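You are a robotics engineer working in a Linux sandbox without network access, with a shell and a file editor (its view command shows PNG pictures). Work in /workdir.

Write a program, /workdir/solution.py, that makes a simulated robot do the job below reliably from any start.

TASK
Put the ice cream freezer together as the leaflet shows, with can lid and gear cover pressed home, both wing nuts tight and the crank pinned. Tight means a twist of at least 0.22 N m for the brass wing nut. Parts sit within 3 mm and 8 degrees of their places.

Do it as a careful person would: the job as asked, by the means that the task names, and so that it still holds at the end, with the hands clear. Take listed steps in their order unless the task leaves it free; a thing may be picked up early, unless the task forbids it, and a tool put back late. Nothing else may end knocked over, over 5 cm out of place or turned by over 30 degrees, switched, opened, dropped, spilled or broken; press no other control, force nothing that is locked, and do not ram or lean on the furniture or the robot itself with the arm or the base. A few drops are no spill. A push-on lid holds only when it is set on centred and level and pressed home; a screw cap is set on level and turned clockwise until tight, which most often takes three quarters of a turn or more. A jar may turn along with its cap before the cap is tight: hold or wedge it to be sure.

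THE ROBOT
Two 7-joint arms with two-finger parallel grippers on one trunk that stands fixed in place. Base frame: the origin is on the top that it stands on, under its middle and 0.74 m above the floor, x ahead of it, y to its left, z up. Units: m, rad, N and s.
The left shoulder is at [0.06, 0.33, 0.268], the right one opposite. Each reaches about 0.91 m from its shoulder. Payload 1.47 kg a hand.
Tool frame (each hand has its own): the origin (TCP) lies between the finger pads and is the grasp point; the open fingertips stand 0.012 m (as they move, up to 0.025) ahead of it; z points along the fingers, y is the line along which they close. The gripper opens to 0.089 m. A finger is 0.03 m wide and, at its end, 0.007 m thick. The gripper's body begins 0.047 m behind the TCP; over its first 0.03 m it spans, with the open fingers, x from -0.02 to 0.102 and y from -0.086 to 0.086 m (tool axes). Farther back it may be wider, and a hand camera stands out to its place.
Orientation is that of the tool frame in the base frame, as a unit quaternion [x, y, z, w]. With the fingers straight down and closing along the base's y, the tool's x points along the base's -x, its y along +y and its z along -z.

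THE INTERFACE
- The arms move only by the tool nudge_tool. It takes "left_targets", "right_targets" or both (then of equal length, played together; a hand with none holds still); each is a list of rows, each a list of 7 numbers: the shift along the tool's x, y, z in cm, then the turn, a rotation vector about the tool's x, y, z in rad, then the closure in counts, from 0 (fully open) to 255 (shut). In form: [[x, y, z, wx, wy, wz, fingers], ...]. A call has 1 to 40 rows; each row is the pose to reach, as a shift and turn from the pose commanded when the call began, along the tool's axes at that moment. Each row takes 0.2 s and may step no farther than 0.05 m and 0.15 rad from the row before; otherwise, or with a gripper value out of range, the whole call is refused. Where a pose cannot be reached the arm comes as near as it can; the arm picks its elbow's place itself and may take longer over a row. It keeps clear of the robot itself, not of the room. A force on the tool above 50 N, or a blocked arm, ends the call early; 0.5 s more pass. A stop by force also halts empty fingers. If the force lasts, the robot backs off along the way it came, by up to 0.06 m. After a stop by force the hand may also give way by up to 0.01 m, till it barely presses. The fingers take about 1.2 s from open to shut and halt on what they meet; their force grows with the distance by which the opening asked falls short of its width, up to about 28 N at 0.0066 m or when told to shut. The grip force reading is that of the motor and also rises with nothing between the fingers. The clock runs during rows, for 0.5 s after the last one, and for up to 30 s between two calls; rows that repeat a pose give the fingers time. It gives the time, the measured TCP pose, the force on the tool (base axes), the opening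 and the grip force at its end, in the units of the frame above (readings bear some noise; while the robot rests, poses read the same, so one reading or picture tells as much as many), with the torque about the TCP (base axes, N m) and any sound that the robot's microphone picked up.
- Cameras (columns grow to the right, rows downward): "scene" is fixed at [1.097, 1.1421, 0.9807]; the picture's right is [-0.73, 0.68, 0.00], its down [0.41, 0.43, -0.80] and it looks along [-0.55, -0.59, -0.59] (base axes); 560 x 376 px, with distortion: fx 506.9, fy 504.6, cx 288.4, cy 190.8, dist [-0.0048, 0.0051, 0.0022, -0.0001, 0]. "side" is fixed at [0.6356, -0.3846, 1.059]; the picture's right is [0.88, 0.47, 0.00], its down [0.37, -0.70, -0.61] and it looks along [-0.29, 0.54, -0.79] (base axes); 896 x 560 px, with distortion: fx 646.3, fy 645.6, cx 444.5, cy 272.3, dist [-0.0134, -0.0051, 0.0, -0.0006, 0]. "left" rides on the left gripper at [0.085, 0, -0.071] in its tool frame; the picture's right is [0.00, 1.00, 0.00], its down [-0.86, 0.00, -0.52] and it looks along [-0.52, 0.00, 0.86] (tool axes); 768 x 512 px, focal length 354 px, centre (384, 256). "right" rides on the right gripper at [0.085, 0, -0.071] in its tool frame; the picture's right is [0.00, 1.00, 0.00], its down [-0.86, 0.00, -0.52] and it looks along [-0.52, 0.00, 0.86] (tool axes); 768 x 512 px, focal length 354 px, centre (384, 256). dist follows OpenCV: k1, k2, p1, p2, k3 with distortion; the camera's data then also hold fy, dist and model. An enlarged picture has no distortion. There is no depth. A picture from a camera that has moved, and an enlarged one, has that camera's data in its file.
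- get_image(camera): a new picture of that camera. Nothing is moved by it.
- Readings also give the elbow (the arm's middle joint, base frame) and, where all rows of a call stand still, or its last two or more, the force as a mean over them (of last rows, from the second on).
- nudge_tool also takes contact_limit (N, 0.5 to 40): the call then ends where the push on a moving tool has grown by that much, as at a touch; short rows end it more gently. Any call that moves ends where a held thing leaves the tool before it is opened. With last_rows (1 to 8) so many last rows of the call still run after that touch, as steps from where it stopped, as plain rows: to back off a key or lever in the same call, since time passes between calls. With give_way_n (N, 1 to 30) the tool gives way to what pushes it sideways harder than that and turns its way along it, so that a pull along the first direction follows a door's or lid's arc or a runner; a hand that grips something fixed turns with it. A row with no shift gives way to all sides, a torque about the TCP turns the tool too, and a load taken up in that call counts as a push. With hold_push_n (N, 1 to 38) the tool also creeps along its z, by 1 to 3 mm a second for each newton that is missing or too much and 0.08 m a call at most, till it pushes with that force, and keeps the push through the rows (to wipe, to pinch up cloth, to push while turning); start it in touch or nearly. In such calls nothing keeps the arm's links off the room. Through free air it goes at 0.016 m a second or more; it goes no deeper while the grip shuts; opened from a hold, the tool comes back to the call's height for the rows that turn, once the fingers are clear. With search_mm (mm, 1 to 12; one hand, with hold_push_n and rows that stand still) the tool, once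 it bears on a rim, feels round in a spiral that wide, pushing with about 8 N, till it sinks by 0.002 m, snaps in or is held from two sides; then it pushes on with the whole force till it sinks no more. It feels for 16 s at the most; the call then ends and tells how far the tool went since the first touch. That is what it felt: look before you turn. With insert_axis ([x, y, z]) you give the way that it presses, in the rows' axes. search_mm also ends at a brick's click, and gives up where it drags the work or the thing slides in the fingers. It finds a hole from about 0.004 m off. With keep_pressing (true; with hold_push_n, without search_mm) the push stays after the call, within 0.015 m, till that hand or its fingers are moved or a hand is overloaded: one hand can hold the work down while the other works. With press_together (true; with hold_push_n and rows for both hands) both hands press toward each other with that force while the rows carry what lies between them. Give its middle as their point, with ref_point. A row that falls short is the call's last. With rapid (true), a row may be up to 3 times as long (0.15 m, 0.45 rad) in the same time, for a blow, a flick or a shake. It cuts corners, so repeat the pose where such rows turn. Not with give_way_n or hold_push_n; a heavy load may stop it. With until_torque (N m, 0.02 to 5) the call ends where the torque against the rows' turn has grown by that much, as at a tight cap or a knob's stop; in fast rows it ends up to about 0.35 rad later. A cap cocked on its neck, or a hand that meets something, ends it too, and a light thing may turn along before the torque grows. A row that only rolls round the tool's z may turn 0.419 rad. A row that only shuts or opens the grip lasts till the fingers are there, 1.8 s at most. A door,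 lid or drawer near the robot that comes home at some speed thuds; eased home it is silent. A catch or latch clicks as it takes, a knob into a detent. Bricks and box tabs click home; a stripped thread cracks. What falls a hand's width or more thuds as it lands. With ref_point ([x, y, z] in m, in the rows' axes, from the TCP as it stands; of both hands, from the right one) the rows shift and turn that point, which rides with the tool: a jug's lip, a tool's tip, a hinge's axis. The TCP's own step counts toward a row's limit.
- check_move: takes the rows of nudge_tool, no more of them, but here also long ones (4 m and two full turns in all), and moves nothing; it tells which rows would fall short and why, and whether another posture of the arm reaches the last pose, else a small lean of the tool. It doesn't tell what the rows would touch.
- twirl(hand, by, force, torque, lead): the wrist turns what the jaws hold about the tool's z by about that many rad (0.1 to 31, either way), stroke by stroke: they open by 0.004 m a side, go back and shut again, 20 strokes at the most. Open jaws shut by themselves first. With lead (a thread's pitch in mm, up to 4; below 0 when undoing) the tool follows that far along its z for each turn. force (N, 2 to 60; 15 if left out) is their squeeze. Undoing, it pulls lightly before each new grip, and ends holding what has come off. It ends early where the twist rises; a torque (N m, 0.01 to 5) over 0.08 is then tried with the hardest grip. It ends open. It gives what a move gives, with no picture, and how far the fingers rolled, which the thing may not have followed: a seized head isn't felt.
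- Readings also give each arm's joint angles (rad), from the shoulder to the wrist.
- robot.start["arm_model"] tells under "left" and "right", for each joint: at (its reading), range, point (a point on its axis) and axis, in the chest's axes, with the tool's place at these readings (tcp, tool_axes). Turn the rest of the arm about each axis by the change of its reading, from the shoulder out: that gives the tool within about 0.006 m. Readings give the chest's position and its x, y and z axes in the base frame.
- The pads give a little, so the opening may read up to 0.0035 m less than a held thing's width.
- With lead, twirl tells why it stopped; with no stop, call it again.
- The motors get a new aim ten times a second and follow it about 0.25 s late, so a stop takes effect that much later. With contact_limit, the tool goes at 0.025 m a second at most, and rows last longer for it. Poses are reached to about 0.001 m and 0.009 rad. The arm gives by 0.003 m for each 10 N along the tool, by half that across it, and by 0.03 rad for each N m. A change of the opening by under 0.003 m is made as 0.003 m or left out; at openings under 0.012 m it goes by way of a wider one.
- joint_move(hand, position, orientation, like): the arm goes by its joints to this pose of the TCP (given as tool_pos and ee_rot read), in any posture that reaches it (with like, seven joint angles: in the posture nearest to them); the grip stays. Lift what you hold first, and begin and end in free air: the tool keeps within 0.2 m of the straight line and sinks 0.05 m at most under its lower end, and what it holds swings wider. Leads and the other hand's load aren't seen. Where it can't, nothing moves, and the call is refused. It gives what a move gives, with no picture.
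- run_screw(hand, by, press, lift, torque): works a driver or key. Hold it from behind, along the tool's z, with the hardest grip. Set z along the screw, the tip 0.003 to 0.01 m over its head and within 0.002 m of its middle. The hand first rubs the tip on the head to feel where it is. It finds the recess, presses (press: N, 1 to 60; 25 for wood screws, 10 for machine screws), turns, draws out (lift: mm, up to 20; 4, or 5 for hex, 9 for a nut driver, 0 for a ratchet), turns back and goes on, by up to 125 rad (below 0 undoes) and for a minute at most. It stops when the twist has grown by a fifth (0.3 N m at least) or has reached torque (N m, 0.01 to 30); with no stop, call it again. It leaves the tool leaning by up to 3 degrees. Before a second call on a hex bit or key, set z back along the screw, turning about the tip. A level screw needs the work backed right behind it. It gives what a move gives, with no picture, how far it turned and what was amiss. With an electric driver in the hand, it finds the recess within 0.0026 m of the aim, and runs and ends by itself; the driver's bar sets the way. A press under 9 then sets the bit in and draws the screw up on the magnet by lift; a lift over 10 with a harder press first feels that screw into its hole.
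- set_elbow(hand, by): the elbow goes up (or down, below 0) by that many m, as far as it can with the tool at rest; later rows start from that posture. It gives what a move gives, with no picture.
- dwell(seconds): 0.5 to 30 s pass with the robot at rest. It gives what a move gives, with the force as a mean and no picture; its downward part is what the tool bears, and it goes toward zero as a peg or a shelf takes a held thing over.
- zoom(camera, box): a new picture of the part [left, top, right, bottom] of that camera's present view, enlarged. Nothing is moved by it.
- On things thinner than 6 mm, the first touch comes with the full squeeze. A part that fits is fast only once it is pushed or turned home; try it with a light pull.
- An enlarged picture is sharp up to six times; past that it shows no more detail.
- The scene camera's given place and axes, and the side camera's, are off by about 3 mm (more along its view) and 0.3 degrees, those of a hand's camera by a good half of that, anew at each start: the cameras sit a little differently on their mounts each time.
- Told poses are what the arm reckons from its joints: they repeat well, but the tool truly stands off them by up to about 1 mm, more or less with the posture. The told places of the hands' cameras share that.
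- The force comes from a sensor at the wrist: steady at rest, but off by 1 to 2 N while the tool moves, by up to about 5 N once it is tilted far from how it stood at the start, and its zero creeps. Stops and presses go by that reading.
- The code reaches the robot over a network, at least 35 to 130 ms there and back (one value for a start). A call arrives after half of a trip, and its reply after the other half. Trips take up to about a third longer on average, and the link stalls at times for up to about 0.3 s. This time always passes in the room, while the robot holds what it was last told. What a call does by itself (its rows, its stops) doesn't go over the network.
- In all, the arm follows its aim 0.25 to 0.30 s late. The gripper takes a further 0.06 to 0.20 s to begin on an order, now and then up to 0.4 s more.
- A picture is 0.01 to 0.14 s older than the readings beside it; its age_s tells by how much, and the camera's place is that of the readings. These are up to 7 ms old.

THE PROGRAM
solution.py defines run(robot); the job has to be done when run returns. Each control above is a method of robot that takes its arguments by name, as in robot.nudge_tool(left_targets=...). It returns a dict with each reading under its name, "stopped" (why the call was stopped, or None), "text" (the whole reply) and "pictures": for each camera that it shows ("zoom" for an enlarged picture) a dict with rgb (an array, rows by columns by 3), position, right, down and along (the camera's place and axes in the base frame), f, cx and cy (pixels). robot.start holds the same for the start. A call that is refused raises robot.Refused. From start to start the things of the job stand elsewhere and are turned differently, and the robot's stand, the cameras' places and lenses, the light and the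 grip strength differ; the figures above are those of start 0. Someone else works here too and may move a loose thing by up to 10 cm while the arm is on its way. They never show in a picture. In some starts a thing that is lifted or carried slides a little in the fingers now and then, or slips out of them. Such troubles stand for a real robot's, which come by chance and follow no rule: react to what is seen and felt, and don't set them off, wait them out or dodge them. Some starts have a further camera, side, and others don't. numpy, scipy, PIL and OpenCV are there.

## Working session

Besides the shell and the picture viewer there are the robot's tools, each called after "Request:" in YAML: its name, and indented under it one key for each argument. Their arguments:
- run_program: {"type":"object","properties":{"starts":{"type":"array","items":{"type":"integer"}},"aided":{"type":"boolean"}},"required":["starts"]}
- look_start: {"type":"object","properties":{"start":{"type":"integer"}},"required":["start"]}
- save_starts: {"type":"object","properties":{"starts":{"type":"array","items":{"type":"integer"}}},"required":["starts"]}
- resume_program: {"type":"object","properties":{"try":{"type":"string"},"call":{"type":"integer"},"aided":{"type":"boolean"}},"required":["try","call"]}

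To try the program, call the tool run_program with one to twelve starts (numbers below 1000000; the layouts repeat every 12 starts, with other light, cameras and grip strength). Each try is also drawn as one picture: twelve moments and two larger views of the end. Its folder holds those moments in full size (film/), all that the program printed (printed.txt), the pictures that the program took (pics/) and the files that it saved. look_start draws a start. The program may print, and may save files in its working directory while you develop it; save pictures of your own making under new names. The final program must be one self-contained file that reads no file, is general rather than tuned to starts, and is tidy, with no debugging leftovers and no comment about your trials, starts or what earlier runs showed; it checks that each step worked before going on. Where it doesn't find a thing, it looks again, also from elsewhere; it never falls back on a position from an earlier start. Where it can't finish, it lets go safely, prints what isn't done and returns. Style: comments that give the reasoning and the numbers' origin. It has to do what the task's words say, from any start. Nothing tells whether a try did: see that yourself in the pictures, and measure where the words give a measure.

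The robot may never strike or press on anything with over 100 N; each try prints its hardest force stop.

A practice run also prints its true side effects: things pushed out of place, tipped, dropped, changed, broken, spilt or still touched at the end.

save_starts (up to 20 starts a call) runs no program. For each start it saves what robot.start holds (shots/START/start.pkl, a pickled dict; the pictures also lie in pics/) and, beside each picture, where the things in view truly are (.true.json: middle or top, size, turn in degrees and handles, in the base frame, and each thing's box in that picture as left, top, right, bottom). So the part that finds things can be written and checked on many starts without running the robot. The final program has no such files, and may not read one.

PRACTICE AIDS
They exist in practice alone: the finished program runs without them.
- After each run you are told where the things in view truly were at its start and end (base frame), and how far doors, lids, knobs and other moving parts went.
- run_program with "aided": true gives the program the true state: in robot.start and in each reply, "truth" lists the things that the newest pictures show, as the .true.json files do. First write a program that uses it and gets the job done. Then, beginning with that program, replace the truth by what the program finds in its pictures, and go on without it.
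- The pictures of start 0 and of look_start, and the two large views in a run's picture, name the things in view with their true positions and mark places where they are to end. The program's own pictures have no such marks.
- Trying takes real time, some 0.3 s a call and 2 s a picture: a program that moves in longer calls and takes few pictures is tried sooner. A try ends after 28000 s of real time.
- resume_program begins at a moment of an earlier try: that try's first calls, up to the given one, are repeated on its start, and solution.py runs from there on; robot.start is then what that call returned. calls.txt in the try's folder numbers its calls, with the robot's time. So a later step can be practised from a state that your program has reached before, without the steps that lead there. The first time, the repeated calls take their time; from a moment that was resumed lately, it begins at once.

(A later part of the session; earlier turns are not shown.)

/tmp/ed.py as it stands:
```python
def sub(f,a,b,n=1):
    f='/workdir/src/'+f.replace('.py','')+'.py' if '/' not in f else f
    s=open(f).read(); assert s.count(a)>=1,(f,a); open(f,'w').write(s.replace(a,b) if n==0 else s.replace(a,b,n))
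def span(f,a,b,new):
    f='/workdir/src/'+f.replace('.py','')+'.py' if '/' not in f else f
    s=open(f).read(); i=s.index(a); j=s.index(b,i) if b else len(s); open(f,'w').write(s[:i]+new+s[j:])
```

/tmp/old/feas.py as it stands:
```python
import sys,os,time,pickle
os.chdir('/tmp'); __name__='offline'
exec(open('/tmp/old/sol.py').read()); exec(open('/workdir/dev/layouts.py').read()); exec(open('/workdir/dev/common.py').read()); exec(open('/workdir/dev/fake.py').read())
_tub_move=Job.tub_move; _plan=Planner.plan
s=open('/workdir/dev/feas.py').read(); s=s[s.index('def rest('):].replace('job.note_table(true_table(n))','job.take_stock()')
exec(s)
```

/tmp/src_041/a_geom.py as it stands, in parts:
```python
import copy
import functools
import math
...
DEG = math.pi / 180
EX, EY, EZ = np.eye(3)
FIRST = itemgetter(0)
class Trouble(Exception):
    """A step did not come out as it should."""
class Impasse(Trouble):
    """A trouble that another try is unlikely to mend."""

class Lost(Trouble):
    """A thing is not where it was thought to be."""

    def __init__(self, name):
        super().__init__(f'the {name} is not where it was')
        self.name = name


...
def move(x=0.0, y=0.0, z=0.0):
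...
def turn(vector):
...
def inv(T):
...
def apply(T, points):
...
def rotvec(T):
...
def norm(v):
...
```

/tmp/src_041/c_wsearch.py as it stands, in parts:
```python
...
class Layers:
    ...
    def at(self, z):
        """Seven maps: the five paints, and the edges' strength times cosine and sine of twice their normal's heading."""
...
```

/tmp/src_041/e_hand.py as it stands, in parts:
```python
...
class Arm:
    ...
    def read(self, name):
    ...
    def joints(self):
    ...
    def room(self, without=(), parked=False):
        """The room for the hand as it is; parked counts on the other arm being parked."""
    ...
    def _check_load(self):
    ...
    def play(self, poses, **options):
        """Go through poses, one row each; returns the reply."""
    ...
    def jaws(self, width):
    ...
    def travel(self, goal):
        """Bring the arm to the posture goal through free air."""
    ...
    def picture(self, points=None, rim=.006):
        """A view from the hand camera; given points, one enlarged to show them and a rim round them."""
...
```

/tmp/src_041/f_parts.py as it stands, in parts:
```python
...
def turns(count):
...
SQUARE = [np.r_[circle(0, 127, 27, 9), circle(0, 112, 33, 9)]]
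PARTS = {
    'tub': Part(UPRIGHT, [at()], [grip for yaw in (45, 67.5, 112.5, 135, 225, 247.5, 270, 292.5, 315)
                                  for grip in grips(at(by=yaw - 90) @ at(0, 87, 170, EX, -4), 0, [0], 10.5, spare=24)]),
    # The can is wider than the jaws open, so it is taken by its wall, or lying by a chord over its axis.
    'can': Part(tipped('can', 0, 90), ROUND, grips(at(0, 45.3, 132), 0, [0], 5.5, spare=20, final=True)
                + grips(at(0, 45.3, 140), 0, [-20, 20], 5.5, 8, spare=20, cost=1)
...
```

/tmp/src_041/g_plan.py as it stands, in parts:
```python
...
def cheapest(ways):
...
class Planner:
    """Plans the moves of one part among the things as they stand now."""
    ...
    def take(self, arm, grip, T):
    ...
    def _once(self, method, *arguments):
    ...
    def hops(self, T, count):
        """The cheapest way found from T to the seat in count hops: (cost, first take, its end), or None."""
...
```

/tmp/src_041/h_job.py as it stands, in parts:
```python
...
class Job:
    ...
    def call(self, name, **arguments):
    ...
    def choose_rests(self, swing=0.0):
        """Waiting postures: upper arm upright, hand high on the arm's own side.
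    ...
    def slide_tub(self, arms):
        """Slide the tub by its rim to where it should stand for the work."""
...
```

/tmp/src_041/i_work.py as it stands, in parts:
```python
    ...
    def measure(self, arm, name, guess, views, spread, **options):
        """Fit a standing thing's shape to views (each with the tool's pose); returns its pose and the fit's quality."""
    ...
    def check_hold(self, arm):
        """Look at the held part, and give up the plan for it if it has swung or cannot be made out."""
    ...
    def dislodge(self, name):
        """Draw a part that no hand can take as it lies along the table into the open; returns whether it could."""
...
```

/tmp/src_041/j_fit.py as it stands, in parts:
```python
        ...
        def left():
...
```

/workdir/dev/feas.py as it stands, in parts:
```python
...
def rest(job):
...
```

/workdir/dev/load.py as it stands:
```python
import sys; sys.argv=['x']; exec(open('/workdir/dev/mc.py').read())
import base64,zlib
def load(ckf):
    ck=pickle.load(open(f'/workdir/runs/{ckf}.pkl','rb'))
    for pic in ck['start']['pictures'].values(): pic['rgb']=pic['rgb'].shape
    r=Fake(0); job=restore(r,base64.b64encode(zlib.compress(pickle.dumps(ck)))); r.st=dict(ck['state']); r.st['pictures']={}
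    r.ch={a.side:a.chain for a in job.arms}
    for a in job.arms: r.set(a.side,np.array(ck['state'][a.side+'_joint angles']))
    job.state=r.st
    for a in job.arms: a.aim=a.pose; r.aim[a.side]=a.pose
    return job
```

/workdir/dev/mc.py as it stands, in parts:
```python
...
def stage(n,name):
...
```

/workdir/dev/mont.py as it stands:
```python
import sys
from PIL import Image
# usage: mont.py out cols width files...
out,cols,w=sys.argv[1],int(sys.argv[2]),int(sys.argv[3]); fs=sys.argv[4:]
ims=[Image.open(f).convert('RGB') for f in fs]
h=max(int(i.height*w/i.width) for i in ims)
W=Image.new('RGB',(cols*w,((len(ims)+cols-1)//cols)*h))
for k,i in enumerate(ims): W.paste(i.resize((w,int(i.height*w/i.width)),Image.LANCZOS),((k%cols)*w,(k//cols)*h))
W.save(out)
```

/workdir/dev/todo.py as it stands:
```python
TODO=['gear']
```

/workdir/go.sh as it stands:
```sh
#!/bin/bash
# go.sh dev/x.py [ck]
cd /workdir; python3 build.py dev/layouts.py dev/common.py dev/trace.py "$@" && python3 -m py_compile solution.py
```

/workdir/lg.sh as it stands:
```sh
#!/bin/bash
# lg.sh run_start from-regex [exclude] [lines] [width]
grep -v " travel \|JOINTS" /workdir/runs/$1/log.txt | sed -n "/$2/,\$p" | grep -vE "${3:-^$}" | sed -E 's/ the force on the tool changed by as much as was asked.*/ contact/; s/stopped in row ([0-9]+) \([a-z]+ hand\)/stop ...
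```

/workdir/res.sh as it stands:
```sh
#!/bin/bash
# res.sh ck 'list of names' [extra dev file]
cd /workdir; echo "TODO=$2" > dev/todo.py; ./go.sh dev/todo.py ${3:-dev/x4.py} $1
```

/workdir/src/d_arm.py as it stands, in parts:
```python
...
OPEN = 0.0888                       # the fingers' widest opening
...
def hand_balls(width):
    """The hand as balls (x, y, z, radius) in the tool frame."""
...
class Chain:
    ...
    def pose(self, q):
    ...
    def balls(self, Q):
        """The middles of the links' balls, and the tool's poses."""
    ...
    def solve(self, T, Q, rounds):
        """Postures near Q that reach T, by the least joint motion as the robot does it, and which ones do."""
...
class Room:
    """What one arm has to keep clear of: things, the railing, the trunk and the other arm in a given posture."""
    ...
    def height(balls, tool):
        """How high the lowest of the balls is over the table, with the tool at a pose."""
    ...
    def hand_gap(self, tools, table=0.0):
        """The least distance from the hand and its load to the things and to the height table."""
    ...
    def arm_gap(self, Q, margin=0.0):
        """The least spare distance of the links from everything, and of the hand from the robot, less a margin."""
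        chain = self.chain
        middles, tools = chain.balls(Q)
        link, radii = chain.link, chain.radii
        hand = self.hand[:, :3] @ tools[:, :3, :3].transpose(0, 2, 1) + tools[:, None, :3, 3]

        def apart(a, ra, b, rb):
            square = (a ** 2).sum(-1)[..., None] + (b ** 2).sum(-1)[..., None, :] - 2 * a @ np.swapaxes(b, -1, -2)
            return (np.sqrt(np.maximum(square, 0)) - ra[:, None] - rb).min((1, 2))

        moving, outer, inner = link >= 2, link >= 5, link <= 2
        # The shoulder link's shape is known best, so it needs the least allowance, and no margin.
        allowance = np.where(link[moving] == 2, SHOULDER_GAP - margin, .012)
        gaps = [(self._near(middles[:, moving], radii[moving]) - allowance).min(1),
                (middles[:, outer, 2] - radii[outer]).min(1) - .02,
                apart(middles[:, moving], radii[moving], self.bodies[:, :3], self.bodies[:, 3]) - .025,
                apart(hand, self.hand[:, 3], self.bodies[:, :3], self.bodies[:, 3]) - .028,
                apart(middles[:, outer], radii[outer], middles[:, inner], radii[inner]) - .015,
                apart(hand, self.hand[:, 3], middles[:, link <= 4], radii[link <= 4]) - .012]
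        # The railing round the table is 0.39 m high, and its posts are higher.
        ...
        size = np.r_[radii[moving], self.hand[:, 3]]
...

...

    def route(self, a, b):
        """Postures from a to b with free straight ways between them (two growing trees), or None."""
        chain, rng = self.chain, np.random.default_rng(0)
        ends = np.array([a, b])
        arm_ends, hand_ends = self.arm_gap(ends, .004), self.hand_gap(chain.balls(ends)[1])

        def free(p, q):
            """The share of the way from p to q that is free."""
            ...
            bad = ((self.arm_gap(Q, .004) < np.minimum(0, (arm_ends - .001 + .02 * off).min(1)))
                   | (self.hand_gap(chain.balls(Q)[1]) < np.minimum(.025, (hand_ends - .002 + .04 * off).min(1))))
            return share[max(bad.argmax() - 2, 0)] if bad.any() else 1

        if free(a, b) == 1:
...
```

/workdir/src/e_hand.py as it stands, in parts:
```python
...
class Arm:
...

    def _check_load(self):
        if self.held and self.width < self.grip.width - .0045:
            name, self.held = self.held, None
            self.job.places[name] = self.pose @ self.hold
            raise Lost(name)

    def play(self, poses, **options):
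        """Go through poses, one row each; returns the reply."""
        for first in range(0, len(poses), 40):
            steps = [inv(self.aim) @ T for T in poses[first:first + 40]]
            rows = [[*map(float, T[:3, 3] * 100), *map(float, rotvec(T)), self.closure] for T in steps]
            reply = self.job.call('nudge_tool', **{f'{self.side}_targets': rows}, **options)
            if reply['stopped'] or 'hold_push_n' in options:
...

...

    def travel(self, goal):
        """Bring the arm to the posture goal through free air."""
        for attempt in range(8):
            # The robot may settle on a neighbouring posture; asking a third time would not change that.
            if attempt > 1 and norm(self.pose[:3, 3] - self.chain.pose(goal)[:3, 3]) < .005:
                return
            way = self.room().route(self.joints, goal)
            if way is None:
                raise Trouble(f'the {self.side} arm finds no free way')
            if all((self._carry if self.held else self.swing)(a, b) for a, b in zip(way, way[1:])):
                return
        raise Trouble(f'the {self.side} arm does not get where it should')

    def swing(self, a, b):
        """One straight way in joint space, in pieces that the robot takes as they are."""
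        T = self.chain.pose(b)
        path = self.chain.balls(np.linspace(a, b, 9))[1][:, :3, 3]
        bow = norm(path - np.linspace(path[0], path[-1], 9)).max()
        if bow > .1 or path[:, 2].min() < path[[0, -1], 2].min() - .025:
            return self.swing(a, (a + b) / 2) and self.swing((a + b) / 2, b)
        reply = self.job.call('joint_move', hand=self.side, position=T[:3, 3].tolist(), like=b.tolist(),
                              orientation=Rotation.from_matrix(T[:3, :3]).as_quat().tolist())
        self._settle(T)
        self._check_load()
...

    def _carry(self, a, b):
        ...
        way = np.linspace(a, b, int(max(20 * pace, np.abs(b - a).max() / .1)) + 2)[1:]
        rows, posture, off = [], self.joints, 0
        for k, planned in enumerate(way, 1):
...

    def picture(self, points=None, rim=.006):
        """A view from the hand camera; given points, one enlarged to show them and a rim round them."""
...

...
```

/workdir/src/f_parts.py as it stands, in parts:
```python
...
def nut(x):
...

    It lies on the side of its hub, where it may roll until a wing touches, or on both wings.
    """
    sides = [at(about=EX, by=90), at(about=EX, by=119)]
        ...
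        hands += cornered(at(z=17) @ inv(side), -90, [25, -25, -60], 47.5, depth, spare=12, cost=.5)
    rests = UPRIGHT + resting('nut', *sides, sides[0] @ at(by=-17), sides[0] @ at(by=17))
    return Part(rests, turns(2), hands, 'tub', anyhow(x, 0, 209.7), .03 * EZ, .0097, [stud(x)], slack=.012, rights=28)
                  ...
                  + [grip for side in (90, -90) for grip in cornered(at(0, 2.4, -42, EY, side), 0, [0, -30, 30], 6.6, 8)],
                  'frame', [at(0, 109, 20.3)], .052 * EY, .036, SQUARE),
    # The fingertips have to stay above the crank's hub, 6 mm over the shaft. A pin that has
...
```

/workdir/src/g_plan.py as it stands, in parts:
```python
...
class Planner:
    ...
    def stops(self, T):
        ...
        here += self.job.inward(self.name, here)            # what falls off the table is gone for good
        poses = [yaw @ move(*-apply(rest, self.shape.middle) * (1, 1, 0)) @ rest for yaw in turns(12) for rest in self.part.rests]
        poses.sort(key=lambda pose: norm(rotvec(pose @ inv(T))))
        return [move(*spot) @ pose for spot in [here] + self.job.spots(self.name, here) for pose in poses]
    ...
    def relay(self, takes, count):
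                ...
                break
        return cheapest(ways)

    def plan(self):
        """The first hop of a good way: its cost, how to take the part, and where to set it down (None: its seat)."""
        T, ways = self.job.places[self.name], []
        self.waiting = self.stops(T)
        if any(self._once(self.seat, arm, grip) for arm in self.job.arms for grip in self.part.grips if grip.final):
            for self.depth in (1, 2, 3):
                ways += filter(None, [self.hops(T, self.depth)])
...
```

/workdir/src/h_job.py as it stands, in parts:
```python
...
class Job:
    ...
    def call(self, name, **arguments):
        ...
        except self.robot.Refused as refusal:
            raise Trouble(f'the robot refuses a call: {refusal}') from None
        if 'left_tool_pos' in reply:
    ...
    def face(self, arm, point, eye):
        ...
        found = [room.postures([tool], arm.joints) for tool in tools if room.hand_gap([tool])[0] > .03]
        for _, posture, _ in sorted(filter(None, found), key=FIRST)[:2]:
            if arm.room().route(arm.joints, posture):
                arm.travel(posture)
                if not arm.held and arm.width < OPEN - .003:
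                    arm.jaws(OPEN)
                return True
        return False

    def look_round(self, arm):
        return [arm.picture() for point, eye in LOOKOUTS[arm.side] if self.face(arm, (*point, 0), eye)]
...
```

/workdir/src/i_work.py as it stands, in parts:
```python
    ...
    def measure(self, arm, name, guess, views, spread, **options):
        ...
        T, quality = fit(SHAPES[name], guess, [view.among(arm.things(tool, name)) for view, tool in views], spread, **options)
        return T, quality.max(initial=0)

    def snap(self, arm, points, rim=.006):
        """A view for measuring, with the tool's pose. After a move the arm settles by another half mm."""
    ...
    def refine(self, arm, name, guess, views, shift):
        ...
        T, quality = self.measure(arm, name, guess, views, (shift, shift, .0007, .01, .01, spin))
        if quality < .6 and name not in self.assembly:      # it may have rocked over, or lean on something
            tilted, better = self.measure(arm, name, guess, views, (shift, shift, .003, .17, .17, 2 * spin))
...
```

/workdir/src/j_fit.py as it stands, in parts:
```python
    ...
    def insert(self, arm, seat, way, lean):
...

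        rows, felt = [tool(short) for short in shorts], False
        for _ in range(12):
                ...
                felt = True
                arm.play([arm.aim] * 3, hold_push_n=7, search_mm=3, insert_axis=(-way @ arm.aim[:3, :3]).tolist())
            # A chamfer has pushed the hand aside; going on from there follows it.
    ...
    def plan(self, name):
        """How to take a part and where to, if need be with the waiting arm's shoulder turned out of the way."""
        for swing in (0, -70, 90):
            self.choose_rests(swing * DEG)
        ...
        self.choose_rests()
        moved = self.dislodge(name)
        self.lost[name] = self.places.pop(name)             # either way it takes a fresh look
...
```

```bash
cd /workdir; cat > /tmp/e2.py <<'EOF'
exec(open('/workdir/dev/ed.py').read())
sub('a_geom', '''class Lost(Trouble):''', '''class NoWay(Trouble):
    """An arm cannot go where it should, but it is unharmed and free."""


class Lost(Trouble):''')
sub('h_job', "raise Trouble(f'the robot refuses a call: {refusal}') from None", "raise NoWay(f'the robot refuses a call: {refusal}') from None")

# routes that shun what the robot has refused
sub('d_arm', '''    def route(self, a, b):
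        """Postures from a to b with free straight ways between them (two growing trees), or None."""
        chain, rng = self.chain, np.random.default_rng(0)
        ends = np.array([a, b])
''', '''    def route(self, a, b, shunned=()):
        """Postures from a to b with free straight ways between them (two growing trees), or None."""
        chain, rng = self.chain, np.random.default_rng(len(shunned))
        ends, shunned = np.array([a, b]), np.reshape(shunned, (-1, 7))
''')
sub('d_arm', '''                   | (self.hand_gap(chain.balls(Q)[1]) < np.minimum(.025, (hand_ends - .002 + .04 * off).min(1))))
''', '''                   | (self.hand_gap(chain.balls(Q)[1]) < np.minimum(.025, (hand_ends - .002 + .04 * off).min(1)))
                   | (norm(Q[:, None] - shunned).min(1, initial=9) < np.minimum(.4, off.min(1) / 2)))
''')
sub('d_arm', '''                apart(hand, self.hand[:, 3], middles[:, link <= 4], radii[link <= 4]) - .012]''',
'''                apart(hand, self.hand[:, 3], middles[:, link <= 4], (radii + .013 * ~moving)[link <= 4]) - .012]''')
span('e_hand', '    def travel(self, goal):', '    def swing(self, a, b):', '''    def travel(self, goal):
        """Bring the arm to the posture goal through free air."""
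        shunned = []
        for attempt in range(8):
            # The robot may settle on a neighbouring posture; asking a third time would not change that.
            off = inv(self.pose) @ self.chain.pose(goal)
            if attempt > 1 and norm(off[:3, 3]) < .005 and norm(rotvec(off)) < .05:
                return
            way = self.room().route(self.joints, goal, shunned)
            if way is None:
                break
            for a, b in zip(way, way[1:]):
                try:
                    if not (self._carry if self.held else self.swing)(a, b):
                        break
                except NoWay:               # the robot has its own idea of what is too near to itself
                    shunned += [(self.joints + b) / 2, b]
                    break
            else:
                return
        raise NoWay(f'the {self.side} arm finds no free way')

''')
span('e_hand', '''        rows, posture, off = [], self.joints, 0''', '    def picture(self', '''        room, rows, posture, off = self.room(), [], self.joints, 0
        for k, planned in enumerate(way, 1):
            posture = self.chain.solve(self.chain.pose(planned), posture[None], 6)[0][0]
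            gap, meant = room.arm_gap(np.array([posture, planned]))
            astray = np.abs(posture - planned - off).max() > .15 or gap < min(meant, .02) - .005
            rows += [] if astray else [self.chain.pose(planned)]
            if astray or k == len(way):
                if rows and self.play(rows)['stopped']:
                    raise Trouble(f'the {self.side} arm was stopped on its way')
                if (astray or np.abs(self.joints - planned).max() > .05) and not self.swing(self.joints, planned):
                    if np.abs(self.joints - planned).max() > .35 or room.arm_gap(self.joints[None])[0] < .01:
                        return False
                rows, posture, off = [], self.joints, self.joints - planned
        return True

''')
span('e_hand', '    def _check_load(self):', '    def play(self', '''    def _check_load(self):
        if self.held and self.width < self.grip.width - .0045:
            name = self.held
            self.job.call('dwell', seconds=1)           # the fingers shut on what is left between them
            if self.width > .0015:
                self.grip = replace(self.grip, width=self.width, spare=.02, final=False)
                raise Trouble(f'the {name} has slipped in the fingers')
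            self.held = None
            self.job.places[name] = self.pose @ self.hold
            raise Lost(name)

''')
span('h_job', '''        for _, posture, _ in sorted(filter(None, found), key=FIRST)[:2]:''', '    def look_round', '''        for _, posture, _ in sorted(filter(None, found), key=FIRST)[:2]:
            with contextlib.suppress(NoWay):
                arm.travel(posture)
                if not arm.held and arm.width < OPEN - .003:
                    arm.jaws(OPEN)
                return True
        return False

''')
sub('a_geom', 'import copy\n', 'import contextlib\nimport copy\n')

# height-free fit for the freezer too
span('i_work', '''        if quality < .6 and name not in self.assembly:''', '''        return T, quality

    def locate''', '''        # The arm may misjudge its height, and a loose part may have rocked over or lean on something.
        if quality < (.45 if name in self.assembly else .6):
            tilt = .01 if name in self.assembly else .17
            other, better = self.measure(arm, name, guess, views, (shift, shift, .003, tilt, tilt, 2 * spin))
            if better > quality + .12:
                return other, better
''')

# seat out of reach
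sub('g_plan', '''    def plan(self):
        """The first hop''', '''    def fits(self):
        """Whether any hand could fit the part."""
        return any(self._once(self.seat, arm, grip) for arm in self.job.arms for grip in self.part.grips if grip.final)

    def plan(self):
        """The first hop''')
span('g_plan', '''        if any(self._once(self.seat, arm, grip) for arm in self.job.arms for grip in self.part.grips if grip.final):
            for''', '''        return cheapest(ways)

    def put_by''', '''        for self.depth in (1, 2, 3) if self.fits() else ():
            ways += filter(None, [self.hops(T, self.depth)])
            if ways and cheapest(ways)[0] < 5 * self.depth + 6:
                break
''')
span('j_fit', '''        for swing in (0, -70, 90):''', '''        moved = self.dislodge(name)''', '''        fits = False
        for swing in (0, -70, 90):
            self.choose_rests(swing * DEG)
            planner = Planner(self, name)
            way, fits = planner.plan(), fits or planner.fits()
            if way:
                return way[1:]
        self.choose_rests()
        if not fits:
            self.slide_tub(self.arms)
            raise Impasse(f'no hand can reach the place of the {name}')
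''')

# repeated searches
span('j_fit', '''        rows, felt = [tool(short) for short in shorts], False''', '''                arm.play([arm.aim] * 3, hold_push_n=7''', '''        rows, felt = [tool(short) for short in shorts], math.inf
        for _ in range(16):
            before = left()
            arm.play(rows, contact_limit=5)
            stuck = left() > before - .0003
            if stuck and part.slack < left() < felt - .002:     # it may be further in than it seems
                self.check_hold(arm)
            if left() < part.slack or (stuck and left() > felt - .002):
                break
            if stuck:                       # it stands on a rim or jams, so the hand feels round for the way on
                felt = left()
''')
sub('f_parts', "'frame', [at(0, 109, 20.3)], .052 * EY, .036, SQUARE),", "'frame', [at(0, 109, 20.3)], .052 * EY, .036, SQUARE, slack=.003),")

# a nut on its wing tips
sub('f_parts', '''    It lies on the side of its hub, where it may roll until a wing touches, or on both wings.
''', '''    It lies on the side of its hub, where it may roll until a wing touches, or on both wings; it may even land on their tips.
''')
sub('f_parts', "sides[0] @ at(by=-17), sides[0] @ at(by=17))", "sides[0] @ at(by=-17), sides[0] @ at(by=17), at(about=EX, by=180))")
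sub('g_plan', '''        poses = [yaw @ move(*-apply(rest, self.shape.middle) * (1, 1, 0)) @ rest for yaw in turns(12) for rest in self.part.rests]
''', '''        rests = [rest for rest in self.part.rests if rest[2, 2] > -.9]      # nothing is stood on its head
        poses = [yaw @ move(*-apply(rest, self.shape.middle) * (1, 1, 0)) @ rest for yaw in turns(12) for rest in rests]
''')
EOF
python3 /tmp/e2.py; ./go.sh; python3 dev/lint.py; sed -n 1,17p src/a_geom.py
cat > /tmp/c4.py <<'EOF'
exec(open('/workdir/dev/load.py').read())
job=stage(0,'nut 1'); P=PARTS['nut 1']
T=move(.35,-.05,0)@turn(EZ*.7)@P.rests[-1]; job.places['nut 1']=T
pl=Planner(job,'nut 1')
for k,g in enumerate(P.grips):
    r=[pl.take(a,g,T) for a in job.arms]
    tool=T@g.pose
    if any(r) : say(k,[x and round(x.cost,1) for x in r],'lean %.0f'%(math.acos(-tool[2,2])/DEG),'height %.1f'%(Room.height(hand_balls(g.width),tool)*1e3))
say(attempt(job,'nut 1'))
EOF
timeout 400 python3 /tmp/c4.py
```

```text
undefined {}
unknown attrs {'arm': 1896, 'take_stock': 2499, 'posture': 2364, '__dict__': 2556}
unused names ['unpack', '_detect', 'restore', 'json', '_', 'aid', 'peek', 'os']
unused attrs ['unpack', '_detect', 'restore', 'aid', 'peek']
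long lines [243, 514, 542, 643, 1361, 1366, 1367, 1759, 1959, 2065, 2366, 2472, 2486, 2495, 2501, 2502, 2504, 2519, 2531, 2533, 2534, 2535, 2547, 2549, 2550, 2556, 2557, 2566, 2576, 2577, 2592, 2598, 2611] lines 2623
import contextlib
import copy
import functools
import math
from collections import namedtuple
from dataclasses import dataclass, replace
from operator import itemgetter

import cv2
import numpy as np
from scipy.spatial import cKDTree
from scipy.spatial.transform import Rotation

MM = 1e-3
DEG = math.pi / 180
EX, EY, EZ = np.eye(3)
FIRST = itemgetter(0)
25 [np.float64(1.4), np.float64(2.4)] lean 1 height 4.1
26 [np.float64(1.4), np.float64(2.5)] lean 1 height 4.1
(True, 'l25 r20 r0 78s ')
```

```bash
cd /workdir; rm -f /tmp/mc_*.pkl; (timeout 570 python3 dev/feas.py 0 1 2 3 4 5 > /tmp/feas_a.txt) & (timeout 570 python3 dev/feas.py 6 7 8 9 10 11 > /tmp/feas_b.txt); wait; cat /tmp/feas_a.txt /tmp/feas_b.txt | grep -v TABLE
```

```text
0: tub 40 20 | can l0 d1 9 (7/r1) | dasher l2 d1 3 (2/l1) | lid l0 d1 4 (1/r1) | frame l0 d2 12 (9/l2) | nut 1 r20 d2+ 12 (2/r5) | nut 2 l3 d2+ 12 (3/l3) | gear l0 d1 4 (1/r2) | cover l0 d1 2 (1/r1) | crank l11 d2+ 11 (2/l2) | pin l1 d1 5 (2/r3) 
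1: tub 40 20 | can r1 d1 4 (1/l2) | dasher l2 d1 3 (2/l1) | lid r3 d2+ 9 (3/r2) 20s | frame l1 d2 11 (9/l2) | nut 1 l16 d3+ 13 (1/r6) 57s | nut 2 l3 d2+ 9 (1/l3) | gear l0 d1 4 (2/l2) | cover l0 d1 2 (1/l1) | crank l26 d3+ 15 (2/l3) 11s | pin l1 d1 5 (2/l3) 
2: tub 40 0 | can r1 d1 2 (1/r1) | dasher l2 d1 3 (2/l1) | lid l0 d1 4 (2/r1) | frame l1 d1 10 (9/l1) | nut 1 r4 d3+ 15 (2/r4) 37s | nut 2 r3 d2+ 9 (1/l3) | gear l0 d1 3 (1/r2) | cover l0 d1 2 (1/r1) | crank l13 d2+ 13 (3/l2) | pin l1 d1 5 (2/r2) 
3: tub 40 10 | can r1 d1 2 (1/r1) | dasher l2 d1 3 (2/l1) | lid l0 d1 3 (1/r1) | frame l0 d1 10 (9/r1) | nut 1 r3 d2+ 9 (1/r3) | nut 2 l16 d3+ 12 (1/l3) 45s | gear l0 d1 9 (6/r2) | cover l0 d1 2 (1/r1) | crank l11 d2+ 10 (1/l2) | pin l1 d1 5 (2/r2) 
4: tub 40 10 | can r1 d1 2 (1/r1) | dasher l2 d1 3 (2/l1) | lid l0 d1 3 (1/r1) | frame l6 d3 17 (11/r1) | nut 1 l19 d2+ 10 (1/r4) | nut 2 l3 d2+ 11 (3/r3) | gear l0 d2 11 (9/r2) 8s | cover l0 d1 2 (1/r1) | crank l13 d2+ 11 (1/l2) | pin l1 d1 5 (2/r2) 
5: tub 40 10 | can r1 d1 2 (1/r1) | dasher l2 d1 3 (2/l1) | lid l0 d1 3 (1/r1) | frame l1 d1 11 (9/r1) | nut 1 l16 d3+ 20 (1/r3) 33s | nut 2 l3 d2+ 10 (1/l3) | gear l0 d1 6 (4/r2) | cover l0 d1 3 (2/r1) | crank l13 d2+ 11 (1/l2) | pin l1 d1 5 (2/r3) 
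6: tub 0 0 | can r1 d1 2 (1/r1) | dasher l9 d2+ 8 (2/l1) | lid l0 d1 8 (5/r1) | frame l0 d1 3 (1/r1) | nut 1 r21 d3+ 21 (2/r3) 105s | nut 2 r3 d2+ 10 (3/r2) | gear l0 d1 5 (1/r2) | cover l0 d1 4 (1/r1) | crank l11 d2+ 9 (1/l2) | pin l0 d1 4 (1/r2) 
7: tub 30 10 | can r1 d1 2 (1/r1) | dasher r2 d1 3 (2/l1) | lid l0 d1 3 (1/r1) | frame l1 d2 11 (9/r1) | nut 1 l19 d2+ 11 (1/r4) | nut 2 l19 d2+ 10 (1/r3) 8s | gear l0 d1 4 (2/r2) | cover l0 d1 2 (1/r1) | crank l13 d2+ 11 (2/l2) | pin l1 d1 5 (2/r3) 
8: tub 30 10 | can r1 d1 2 (1/r1) | dasher r2 d1 3 (2/l1) | lid l0 d1 6 (3/r1) | frame l2 d3 18 (10/r1) | nut 1 l19 d2+ 11 (1/r4) 8s | nut 2 r3 d2+ 8 (1/r3) | gear l0 d1 4 (1/r2) | cover l0 d1 2 (1/r1) | crank l13 d2+ 10 (1/l2) | pin l1 d1 5 (2/r2) 
9: tub 0 0 | can r1 d1 2 (1/l0) | dasher r6 d2+ 6 (1/l1) | lid l0 d1 3 (2/l1) | frame l0 d1 1 (1/l1) | nut 1 l16 d3+ 14 (1/r4) 54s | nut 2 r3 d2+ 7 (1/l2) | gear l2 d2+ 7 (1/l2) | cover l0 d1 1 (1/l1) | crank l13 d2+ 11 (1/l2) | pin l0 d1 3 (1/l2) 
10: tub 40 0 | can r1 d1 2 (1/r1) | dasher l2 d1 3 (2/l1) | lid l0 d1 5 (4/r1) | frame l0 d1 10 (9/r1) | nut 1 l19 d3+ 18 (1/r4) 21s | nut 2 l8 d2+ 10 (2/r3) | gear l0 d1 5 (2/r2) | cover l3 d2+ 9 (2/r1) 18s | crank l13 d2+ 11 (1/l2) | pin l0 d1 4 (1/r2) 
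11: tub 40 10 | can r1 d1 2 (1/r1) | dasher l2 d1 3 (2/l1) | lid l0 d1 3 (1/r1) | frame l1 d1 10 (9/l1) | nut 1 r21 d3+ 20 (5/r3) 80s | nut 2 l16 d3+ 12 (1/l3) 31s | gear l0 d1 8 (6/r2) | cover l0 d1 2 (1/r1) | crank l13 d2+ 11 (1/l2) | pin l0 d1 4 (1/r3) 
```

```bash
cd /workdir; ls runs/041_start83/ck*; grep -n "PRINT" runs/041_start83/log.txt | head -8 | cut -c1-120
```

```text
runs/041_start83/ck_0041_can.pkl
runs/041_start83/ck_0077_dasher.pkl
runs/041_start83/ck_0118_lid.pkl
runs/041_start83/ck_0159_frame.pkl
runs/041_start83/ck_0197_nut1.pkl
runs/041_start83/ck_0227_nut1.pkl
runs/041_start83/ck_0253_nut1.pkl
runs/041_start83/ck_0405_nut2.pkl
runs/041_start83/ck_0427_nut2.pkl
runs/041_start83/ck_0453_nut2.pkl
runs/041_start83/ck_0529_nut2.pkl
runs/041_start83/ck_0605_nut2.pkl
runs/041_start83/ck_survey.pkl
465:PRINT the nut 2 is not where it was; trying again
527:PRINT the nut 2 is not to be seen; trying again
586:PRINT the nut 2 is not to be seen; trying again
645:PRINT the nut 2 is not to be seen; trying again
646:PRINT the nut 2 cannot be fitted; not fitted: nut 2, gear, cover, crank, pin
```

```bash
cd /workdir; sed -n 450,472p runs/041_start83/log.txt | cut -c1-200; cat dev/x4.py; ./res.sh runs/041_start83/ck_0453_nut2.pkl "['nut 2']"
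```

```text
442 t=808.5 travel l [407.4 383.1  77.2] F [ 0.2 -0.4 -0.3] M [ 0.03  0.02 -0.05] w=46.8  
   JOINTS [ 0.283  0.063 -0.611  2.454  0.456  0.934 -2.028] asked [ 0.126  0.058 -0.455  2.454  0.451  0.931 -2.023]
443 t=809.9 travel l [410.3 375.5 104.7] F [-0.1 -0.3 -0.5] M [-0.01 -0.01 -0.03] w=46.8  
444 t=811.1 travel l [409.9 375.2 104.9] F [ 0.3 -0.7 -0.3] M [ 0.05  0.02 -0.05] w=46.8  
   JOINTS [ 0.033  0.065 -0.483  2.409  0.656  1.129 -2.189] asked [-0.138  0.058 -0.31   2.413  0.645  1.118 -2.179]
445 t=812.5 travel l [427.4 372.8 148.6] F [ 0.1 -0.8 -0.3] M [ 0.04 -0.02 -0.02] w=46.8  
446 t=813.7 travel l [427.4 372.8 148.5] F [ 0.4 -0.8 -0.1] M [ 0.07  0.   -0.06] w=46.8  
   JOINTS [-0.288  0.061 -0.283  2.368  0.846  1.312 -2.337] asked [-0.403  0.057 -0.165  2.371  0.84   1.304 -2.334]
447 t=815.1 travel l [445.  380.2 191.9] F [ 0.1 -0.9 -0.3] M [ 0.02 -0.03 -0.01] w=46.8  
448 t=816.0 travel l [445.  380.2 191.5] F [ 0.4 -0.9 -0.1] M [ 0.05  0.01 -0.05] w=46.8  
449 t=818.0 travel l [445.5 380.5  71.6] F [ 0.4 -0.9 -0.1] M [ 0.06  0.01 -0.03] w=46.8  
  fit#100 rate nut n=1 q=[0.78] d= [ 0.11 -0.11  0.16] r= [0.29 0.41 0.07]
  fit#101 rate nut n=1 q=[0.8] d= [ 0.21 -0.05  0.07] r= [0.06 0.86 0.15]
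451 t=820.3 lay l [444.7 379.3  37.4] F [ 0.6 -0.6  0.1] M [ 0.06  0.03 -0.08] w=46.8 {'contact_limit': 8} 
452 t=822.6 lay l [445.  379.5  32. ] F [ 0.3 -1.2  0.3] M [ 0.08  0.01 -0.03] w=26.9 {'contact_limit': 3} stopped in row 9 (left hand): the force on the tool changed by as much as was asked; the comm
PRINT the nut 2 is not where it was; trying again
453 t=825.3 recover l [432. 422.  56.] F [ 0.4 -0.9 -0.2] M [ 0.04  0.   -0.05] w=3.5 {'contact_limit': 15} 
454 t=826.9 travel l [446.6 409.  264.5] F [ 0.2 -0.6 -0.2] M [ 0.05  0.01 -0.04] w=3.5  
   JOINTS [-0.429 -0.105 -0.051  2.089  0.478  1.445 -2.18 ] asked [-0.54  -0.109  0.057  2.094  0.487  1.446 -2.186]
455 t=828.9 jaws l [446.3 408.6 264.3] F [ 0.3 -0.7 -0.1] M [ 0.07  0.03 -0.05] w=88.5  heard: thud
457 t=830.7 travel l [351.6 408.2 269.8] F [ 0.3 -0.5 -0.1] M [ 0.04  0.02 -0.03] w=88.5  
  detect nut 2 2  (0,) [array([439., 344.,  12.]), array([445., 340.,   9.])] 1.2s
459 t=833.8 travel l [426.9 402.9  90.8] F [ 0.4 -0.7 -0.3] M [ 0.02  0.02 -0.03] w=88.5  
def run(robot):
    job=restore(robot,BLOB)
    try:
        for name in TODO or [n for n in ORDER if n not in job.assembly]: job.install(name); job.mind_tub()
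    except Trouble as t: print('END',t)
    job.stand_clear()
resume at call 453
```

Request:
resume_program:
  try: "041_start83"
  call: 453

```text
start 83: the program ran to its end; ended at 1176 s after 205 calls; force stops 0; side effects: none; picture: runs/043_start83/film.png
truly, at the start (base frame, m): ice cream tub middle [0.263, 0.249, 0.11], turned 86.0 degrees; cream can middle [0.267, 0.063, 0.078], turned 92.0 degrees; ice cream dasher middle [0.449, 0.109, 0.032], turned -86.0 degrees; gear frame middle [0.265, 0.463, 0.016], turned 90.0 degrees; bevel gear middle [0.131, 0.592, 0.013], turned -73.0 degrees; freezer crank middle [0.392, 0.475, 0.013], turned 79.0 degrees; crank pin middle [0.354, 0.674, 0.02], turned 173.0 degrees; cream can lid middle [0.289, -0.128, 0.014], turned -85.0 degrees; brass wing nut middle [0.068, 0.148, 0.009], turned 140.0 degrees; brass wing nut middle [0.457, 0.379, 0.009], turned -41.0 degrees; gear cover middle [0.282, 0.705, 0.018], turned 84.0 degrees; leaflet middle [-0.075, 0.661, 0.133], turned 91.0 degrees
truly, at the end (base frame, m): ice cream tub middle [0.295, 0.234, 0.11], turned 98.0 degrees; cream can middle [0.296, 0.233, 0.102], turned 99.0 degrees; ice cream dasher middle [0.296, 0.233, 0.131], turned 82.0 degrees; gear frame middle [0.289, 0.286, 0.216], turned 98.0 degrees; bevel gear middle [0.131, 0.592, 0.013], turned -73.0 degrees; freezer crank middle [0.378, 0.474, 0.013], turned 65.0 degrees; crank pin middle [0.354, 0.674, 0.02], turned 173.0 degrees; cream can lid middle [0.296, 0.233, 0.184], turned -48.0 degrees; brass wing nut middle [0.19, 0.219, 0.222], turned -97.0 degrees; brass wing nut middle [0.4, 0.247, 0.222], turned -159.0 degrees; gear cover middle [0.282,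 0.705, 0.018], turned 84.0 degrees; pin block middle [0.382, 0.57, 0.014], turned 90.0 degrees
no hand can take the nut 2 to its place as it lies; trying again
```

```bash
cd /workdir; ./lg.sh 043_start83 "INSTALL" "screw|stroke|jaws" 48 170
```

```text
#### INSTALL nut 2
 detect nut 2 2 (0,) [array([413., 226., 12.]), array([412., 221., 12.])] 1.5s
 detect nut 2 2 [array([414., 227., 13.])] 5.5s
 fit#1 examine nut n=2 q=[0.6 0.61] d= [0.6 0.24 0.77] r= [0.1 -0.15 -0.49]
 fit#2 examine nut n=2 q=[0.61 0.62] d= [-0.03 0.01 0.78] r= [0.11 -0.09 0.02]
PLAN nut 2 NONE 1.2s
PLAN nut 2 NONE 1.2s
PLAN nut 2 NONE 1.2s
 fit#3 locate nut n=1 q=[0.77] d= [-1.68 0.46 0.39] r= [-0.15 0.11 0.33]
469 t=857.7 close_in l [433.3 214. 60.3] F [0. -0.2 0.2] Mz -0.02 w=56.6 
 fit#4 locate nut n=1 q=[0.74] d= [-0. -0.18 0.59] r= [-0.07 0.2 -1.04]
472 t=861.4 close_in l [417.8 221.3 29.9] F [0.2 -0.2 0.] Mz -0.02 w=56.6 cl6 
474 t=867.8 dislodge l [417.7 121.3 32.] F [0.3 -0.2 -0.1] Mz 0. w=17.9 cl12 
476 t=871.2 dislodge l [448.7 104.2 92.2] F [-0.3 -0.1 -0.2] Mz -0.02 w=56.9 
PRINT no hand can take the nut 2 to its place as it lies; trying again
 fit#5 examine nut n=2 q=[0.11 0.14] d= [-1.04 3.56 -0.18] r= [0.06 0.09 -3.47]
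 fit#6 examine nut n=2 q=[0.2 0.13] d= [0.21 4.03 -0.77] r= [11.26 -20.99 -20.99]
 fit#7 examine nut n=2 q=[0.1 0.12] d= [0.76 4.68 -0.02] r= [-0.02 0.04 -1.09]
 fit#8 examine nut n=2 q=[0.17 0.32] d= [2.69 7.76 0.21] r= [17.41 -33.86 -6.12]
 fit#9 examine nut n=2 q=[0.07 0.13] d= [0.96 -8.67 0.02] r= [0.03 -0.03 3.36]
 fit#10 examine nut n=2 q=[0.13 0.16] d= [2.88 -7.54 -2.54] r= [15.94 -21.09 5.53]
 fit#11 examine nut n=2 q=[0.11 0.1] d= [7.16 -3.85 -0.1] r= [0.02 -0.09 3.88]
 fit#12 examine nut n=2 q=[0.15 0.19] d= [2.73 -7.14 -7.84] r= [8.33 -24.49 9.45]
 fit#13 examine nut n=2 q=[0.23 0.16] d= [8.28 -3.83 -0.18] r= [-0. -0.03 6.85]
 fit#14 examine nut n=2 q=[0.17 0.17] d= [3.22 -3.89 -1.15] r= [-8.46 -17.14 -5.71]
 fit#15 examine nut n=2 q=[0.16 0.12] d= [6.76 -3.72 -0.13] r= [-0.04 0.05 -1.89]
 fit#16 examine nut n=2 q=[0.19 0.14] d= [4.14 -3.94 -6.44] r= [-7.4 -17.89 -4.55]
 fit#17 examine nut n=2 q=[0.12 0.13] d= [2.19 1.02 0.11] r= [0.03 -0.01 2.33]
 fit#18 examine nut n=2 q=[0.15 0.13] d= [2.41 0.9 -1.09] r= [-1.82 -1.45 -3.12]
 fit#19 examine nut n=2 q=[0.13 0.15] d= [5.72 2.61 -0.1] r= [-0.14 0.11 -2.01]
 fit#20 examine nut n=2 q=[0.12 0.14] d= [3.81 -0.75 -2.77] r= [-4.61 -11.58 -3.05]
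 fit#21 examine nut n=2 q=[0.13 0.16] d= [6.86 2.96 0.01] r= [0.04 -0.03 -4.7]
 fit#22 examine nut n=2 q=[0.11 0.16] d= [2.94 1.26 -1.53] r= [8.79 -19.93 4.08]
 fit#23 examine nut n=2 q=[0.1 0.14] d= [5.94 2.24 0.12] r= [-0.06 0.02 -0.7]
 fit#24 examine nut n=2 q=[0.14 0.16] d= [5.89 1.43 -2.8] r= [9.46 -13.72 0.92]
 fit#25 examine nut n=2 q=[0.14 0.09] d= [0.48 4.69 -0.02] r= [0.05 -0.01 -1.21]
 fit#26 examine nut n=2 q=[0.18 0.14] d= [0.59 4.47 -2.] r= [-7.73 -17.64 -2.46]
 fit#27 examine nut n=2 q=[0.09 0.12] d= [6.31 2.04 -0.05] r= [0.04 -0.09 -2.66]
 fit#28 examine nut n=2 q=[0.18 0.15] d= [1.05 4.24 -7.9] r= [2.22 -24.49 -3.13]
 detect nut 2 2 (0,) [array([407., 135., 7.]), array([408., 135., 9.])] 1.5s
 detect nut 2 2 [array([407., 134., 8.])] 5.3s
 fit#29 examine nut n=2 q=[0.78 0.71] d= [0.23 -0.8 0.93] r= [-0.1 -0.23 1.98]
 fit#30 examine nut n=2 q=[0.78 0.71] d= [-0.01 0. 0.92] r= [-0.1 -0.12 0.06]
PLAN nut 2 cost 11.0 left grip 20 stop [400. 40. 0.] 5.6s
 fit#31 locate nut n=1 q=[0.73] d= [-0.03 0.86 0.15] r= [0.12 -0.35 -0.33]
499 t=920.3 close_in l [447.3 160.7 41.8] F [0.4 -0.7 0.4] Mz -0.11 w=59.7 
 fit#32 locate nut n=1 q=[0.78] d= [0.09 -0.01 0.06] r= [0.02 0.07 1.12]
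502 t=924.0 close_in l [421.1 143.8 24.3] F [0.9 -0.7 0.9] Mz -0.15 w=59.7 cl6 
```

```bash
cd /workdir; python3 dev/mont.py /tmp/m.png 2 700 runs/043_start83/f001_nut.jpg runs/043_start83/f004_nut.jpg runs/043_start83/f029_nut.jpg runs/043_start83/f032_nut.jpg
```

```text
(no output)
```

View /tmp/m.png

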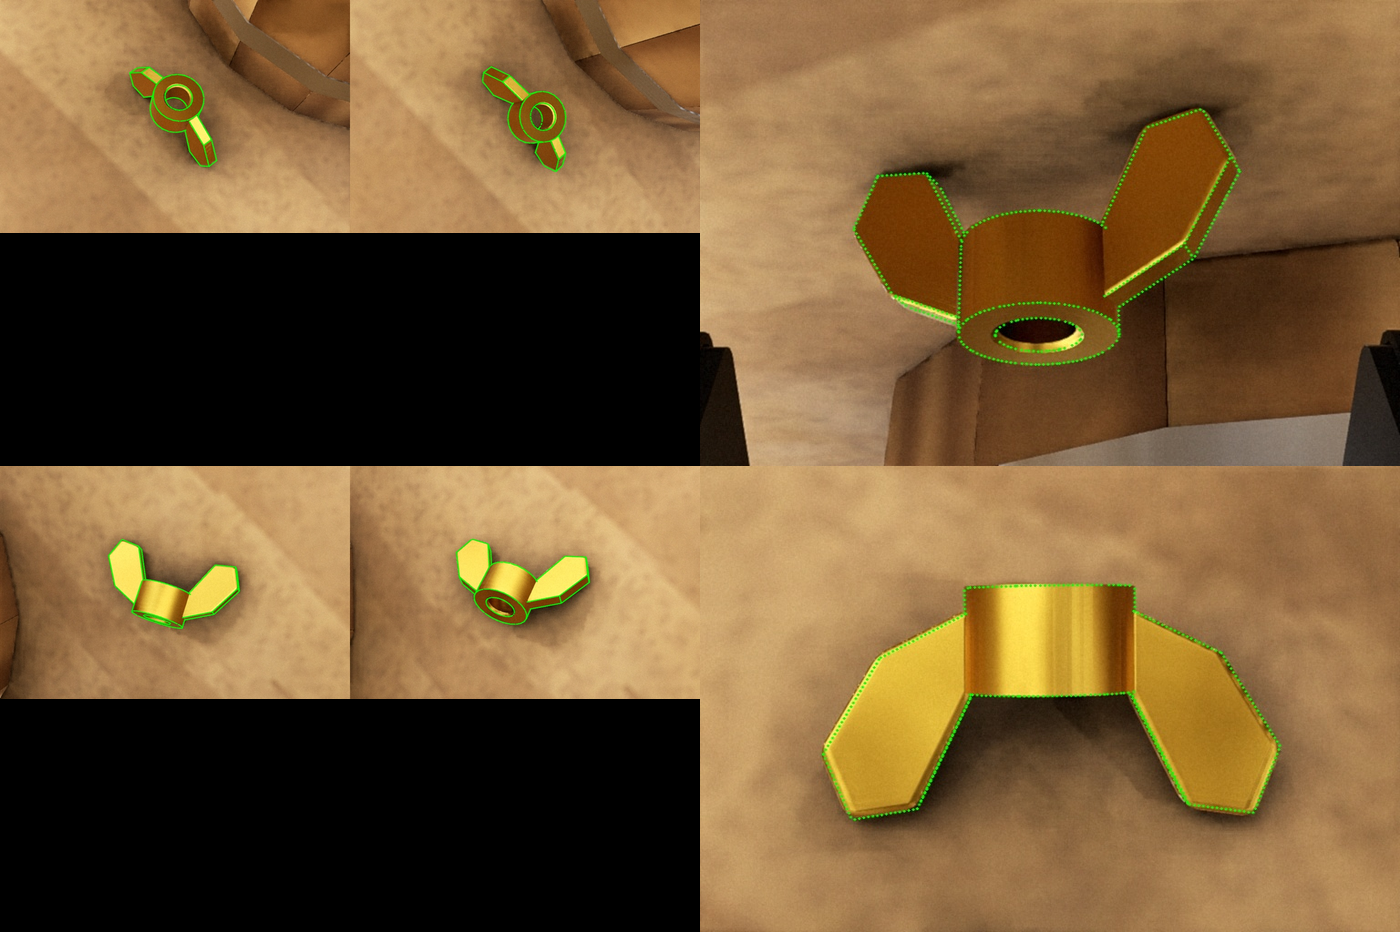

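```bash
cd /workdir; ./go.sh; rm -rf /tmp/src_043; cp -r src /tmp/src_043
```

```text
(no output)
```

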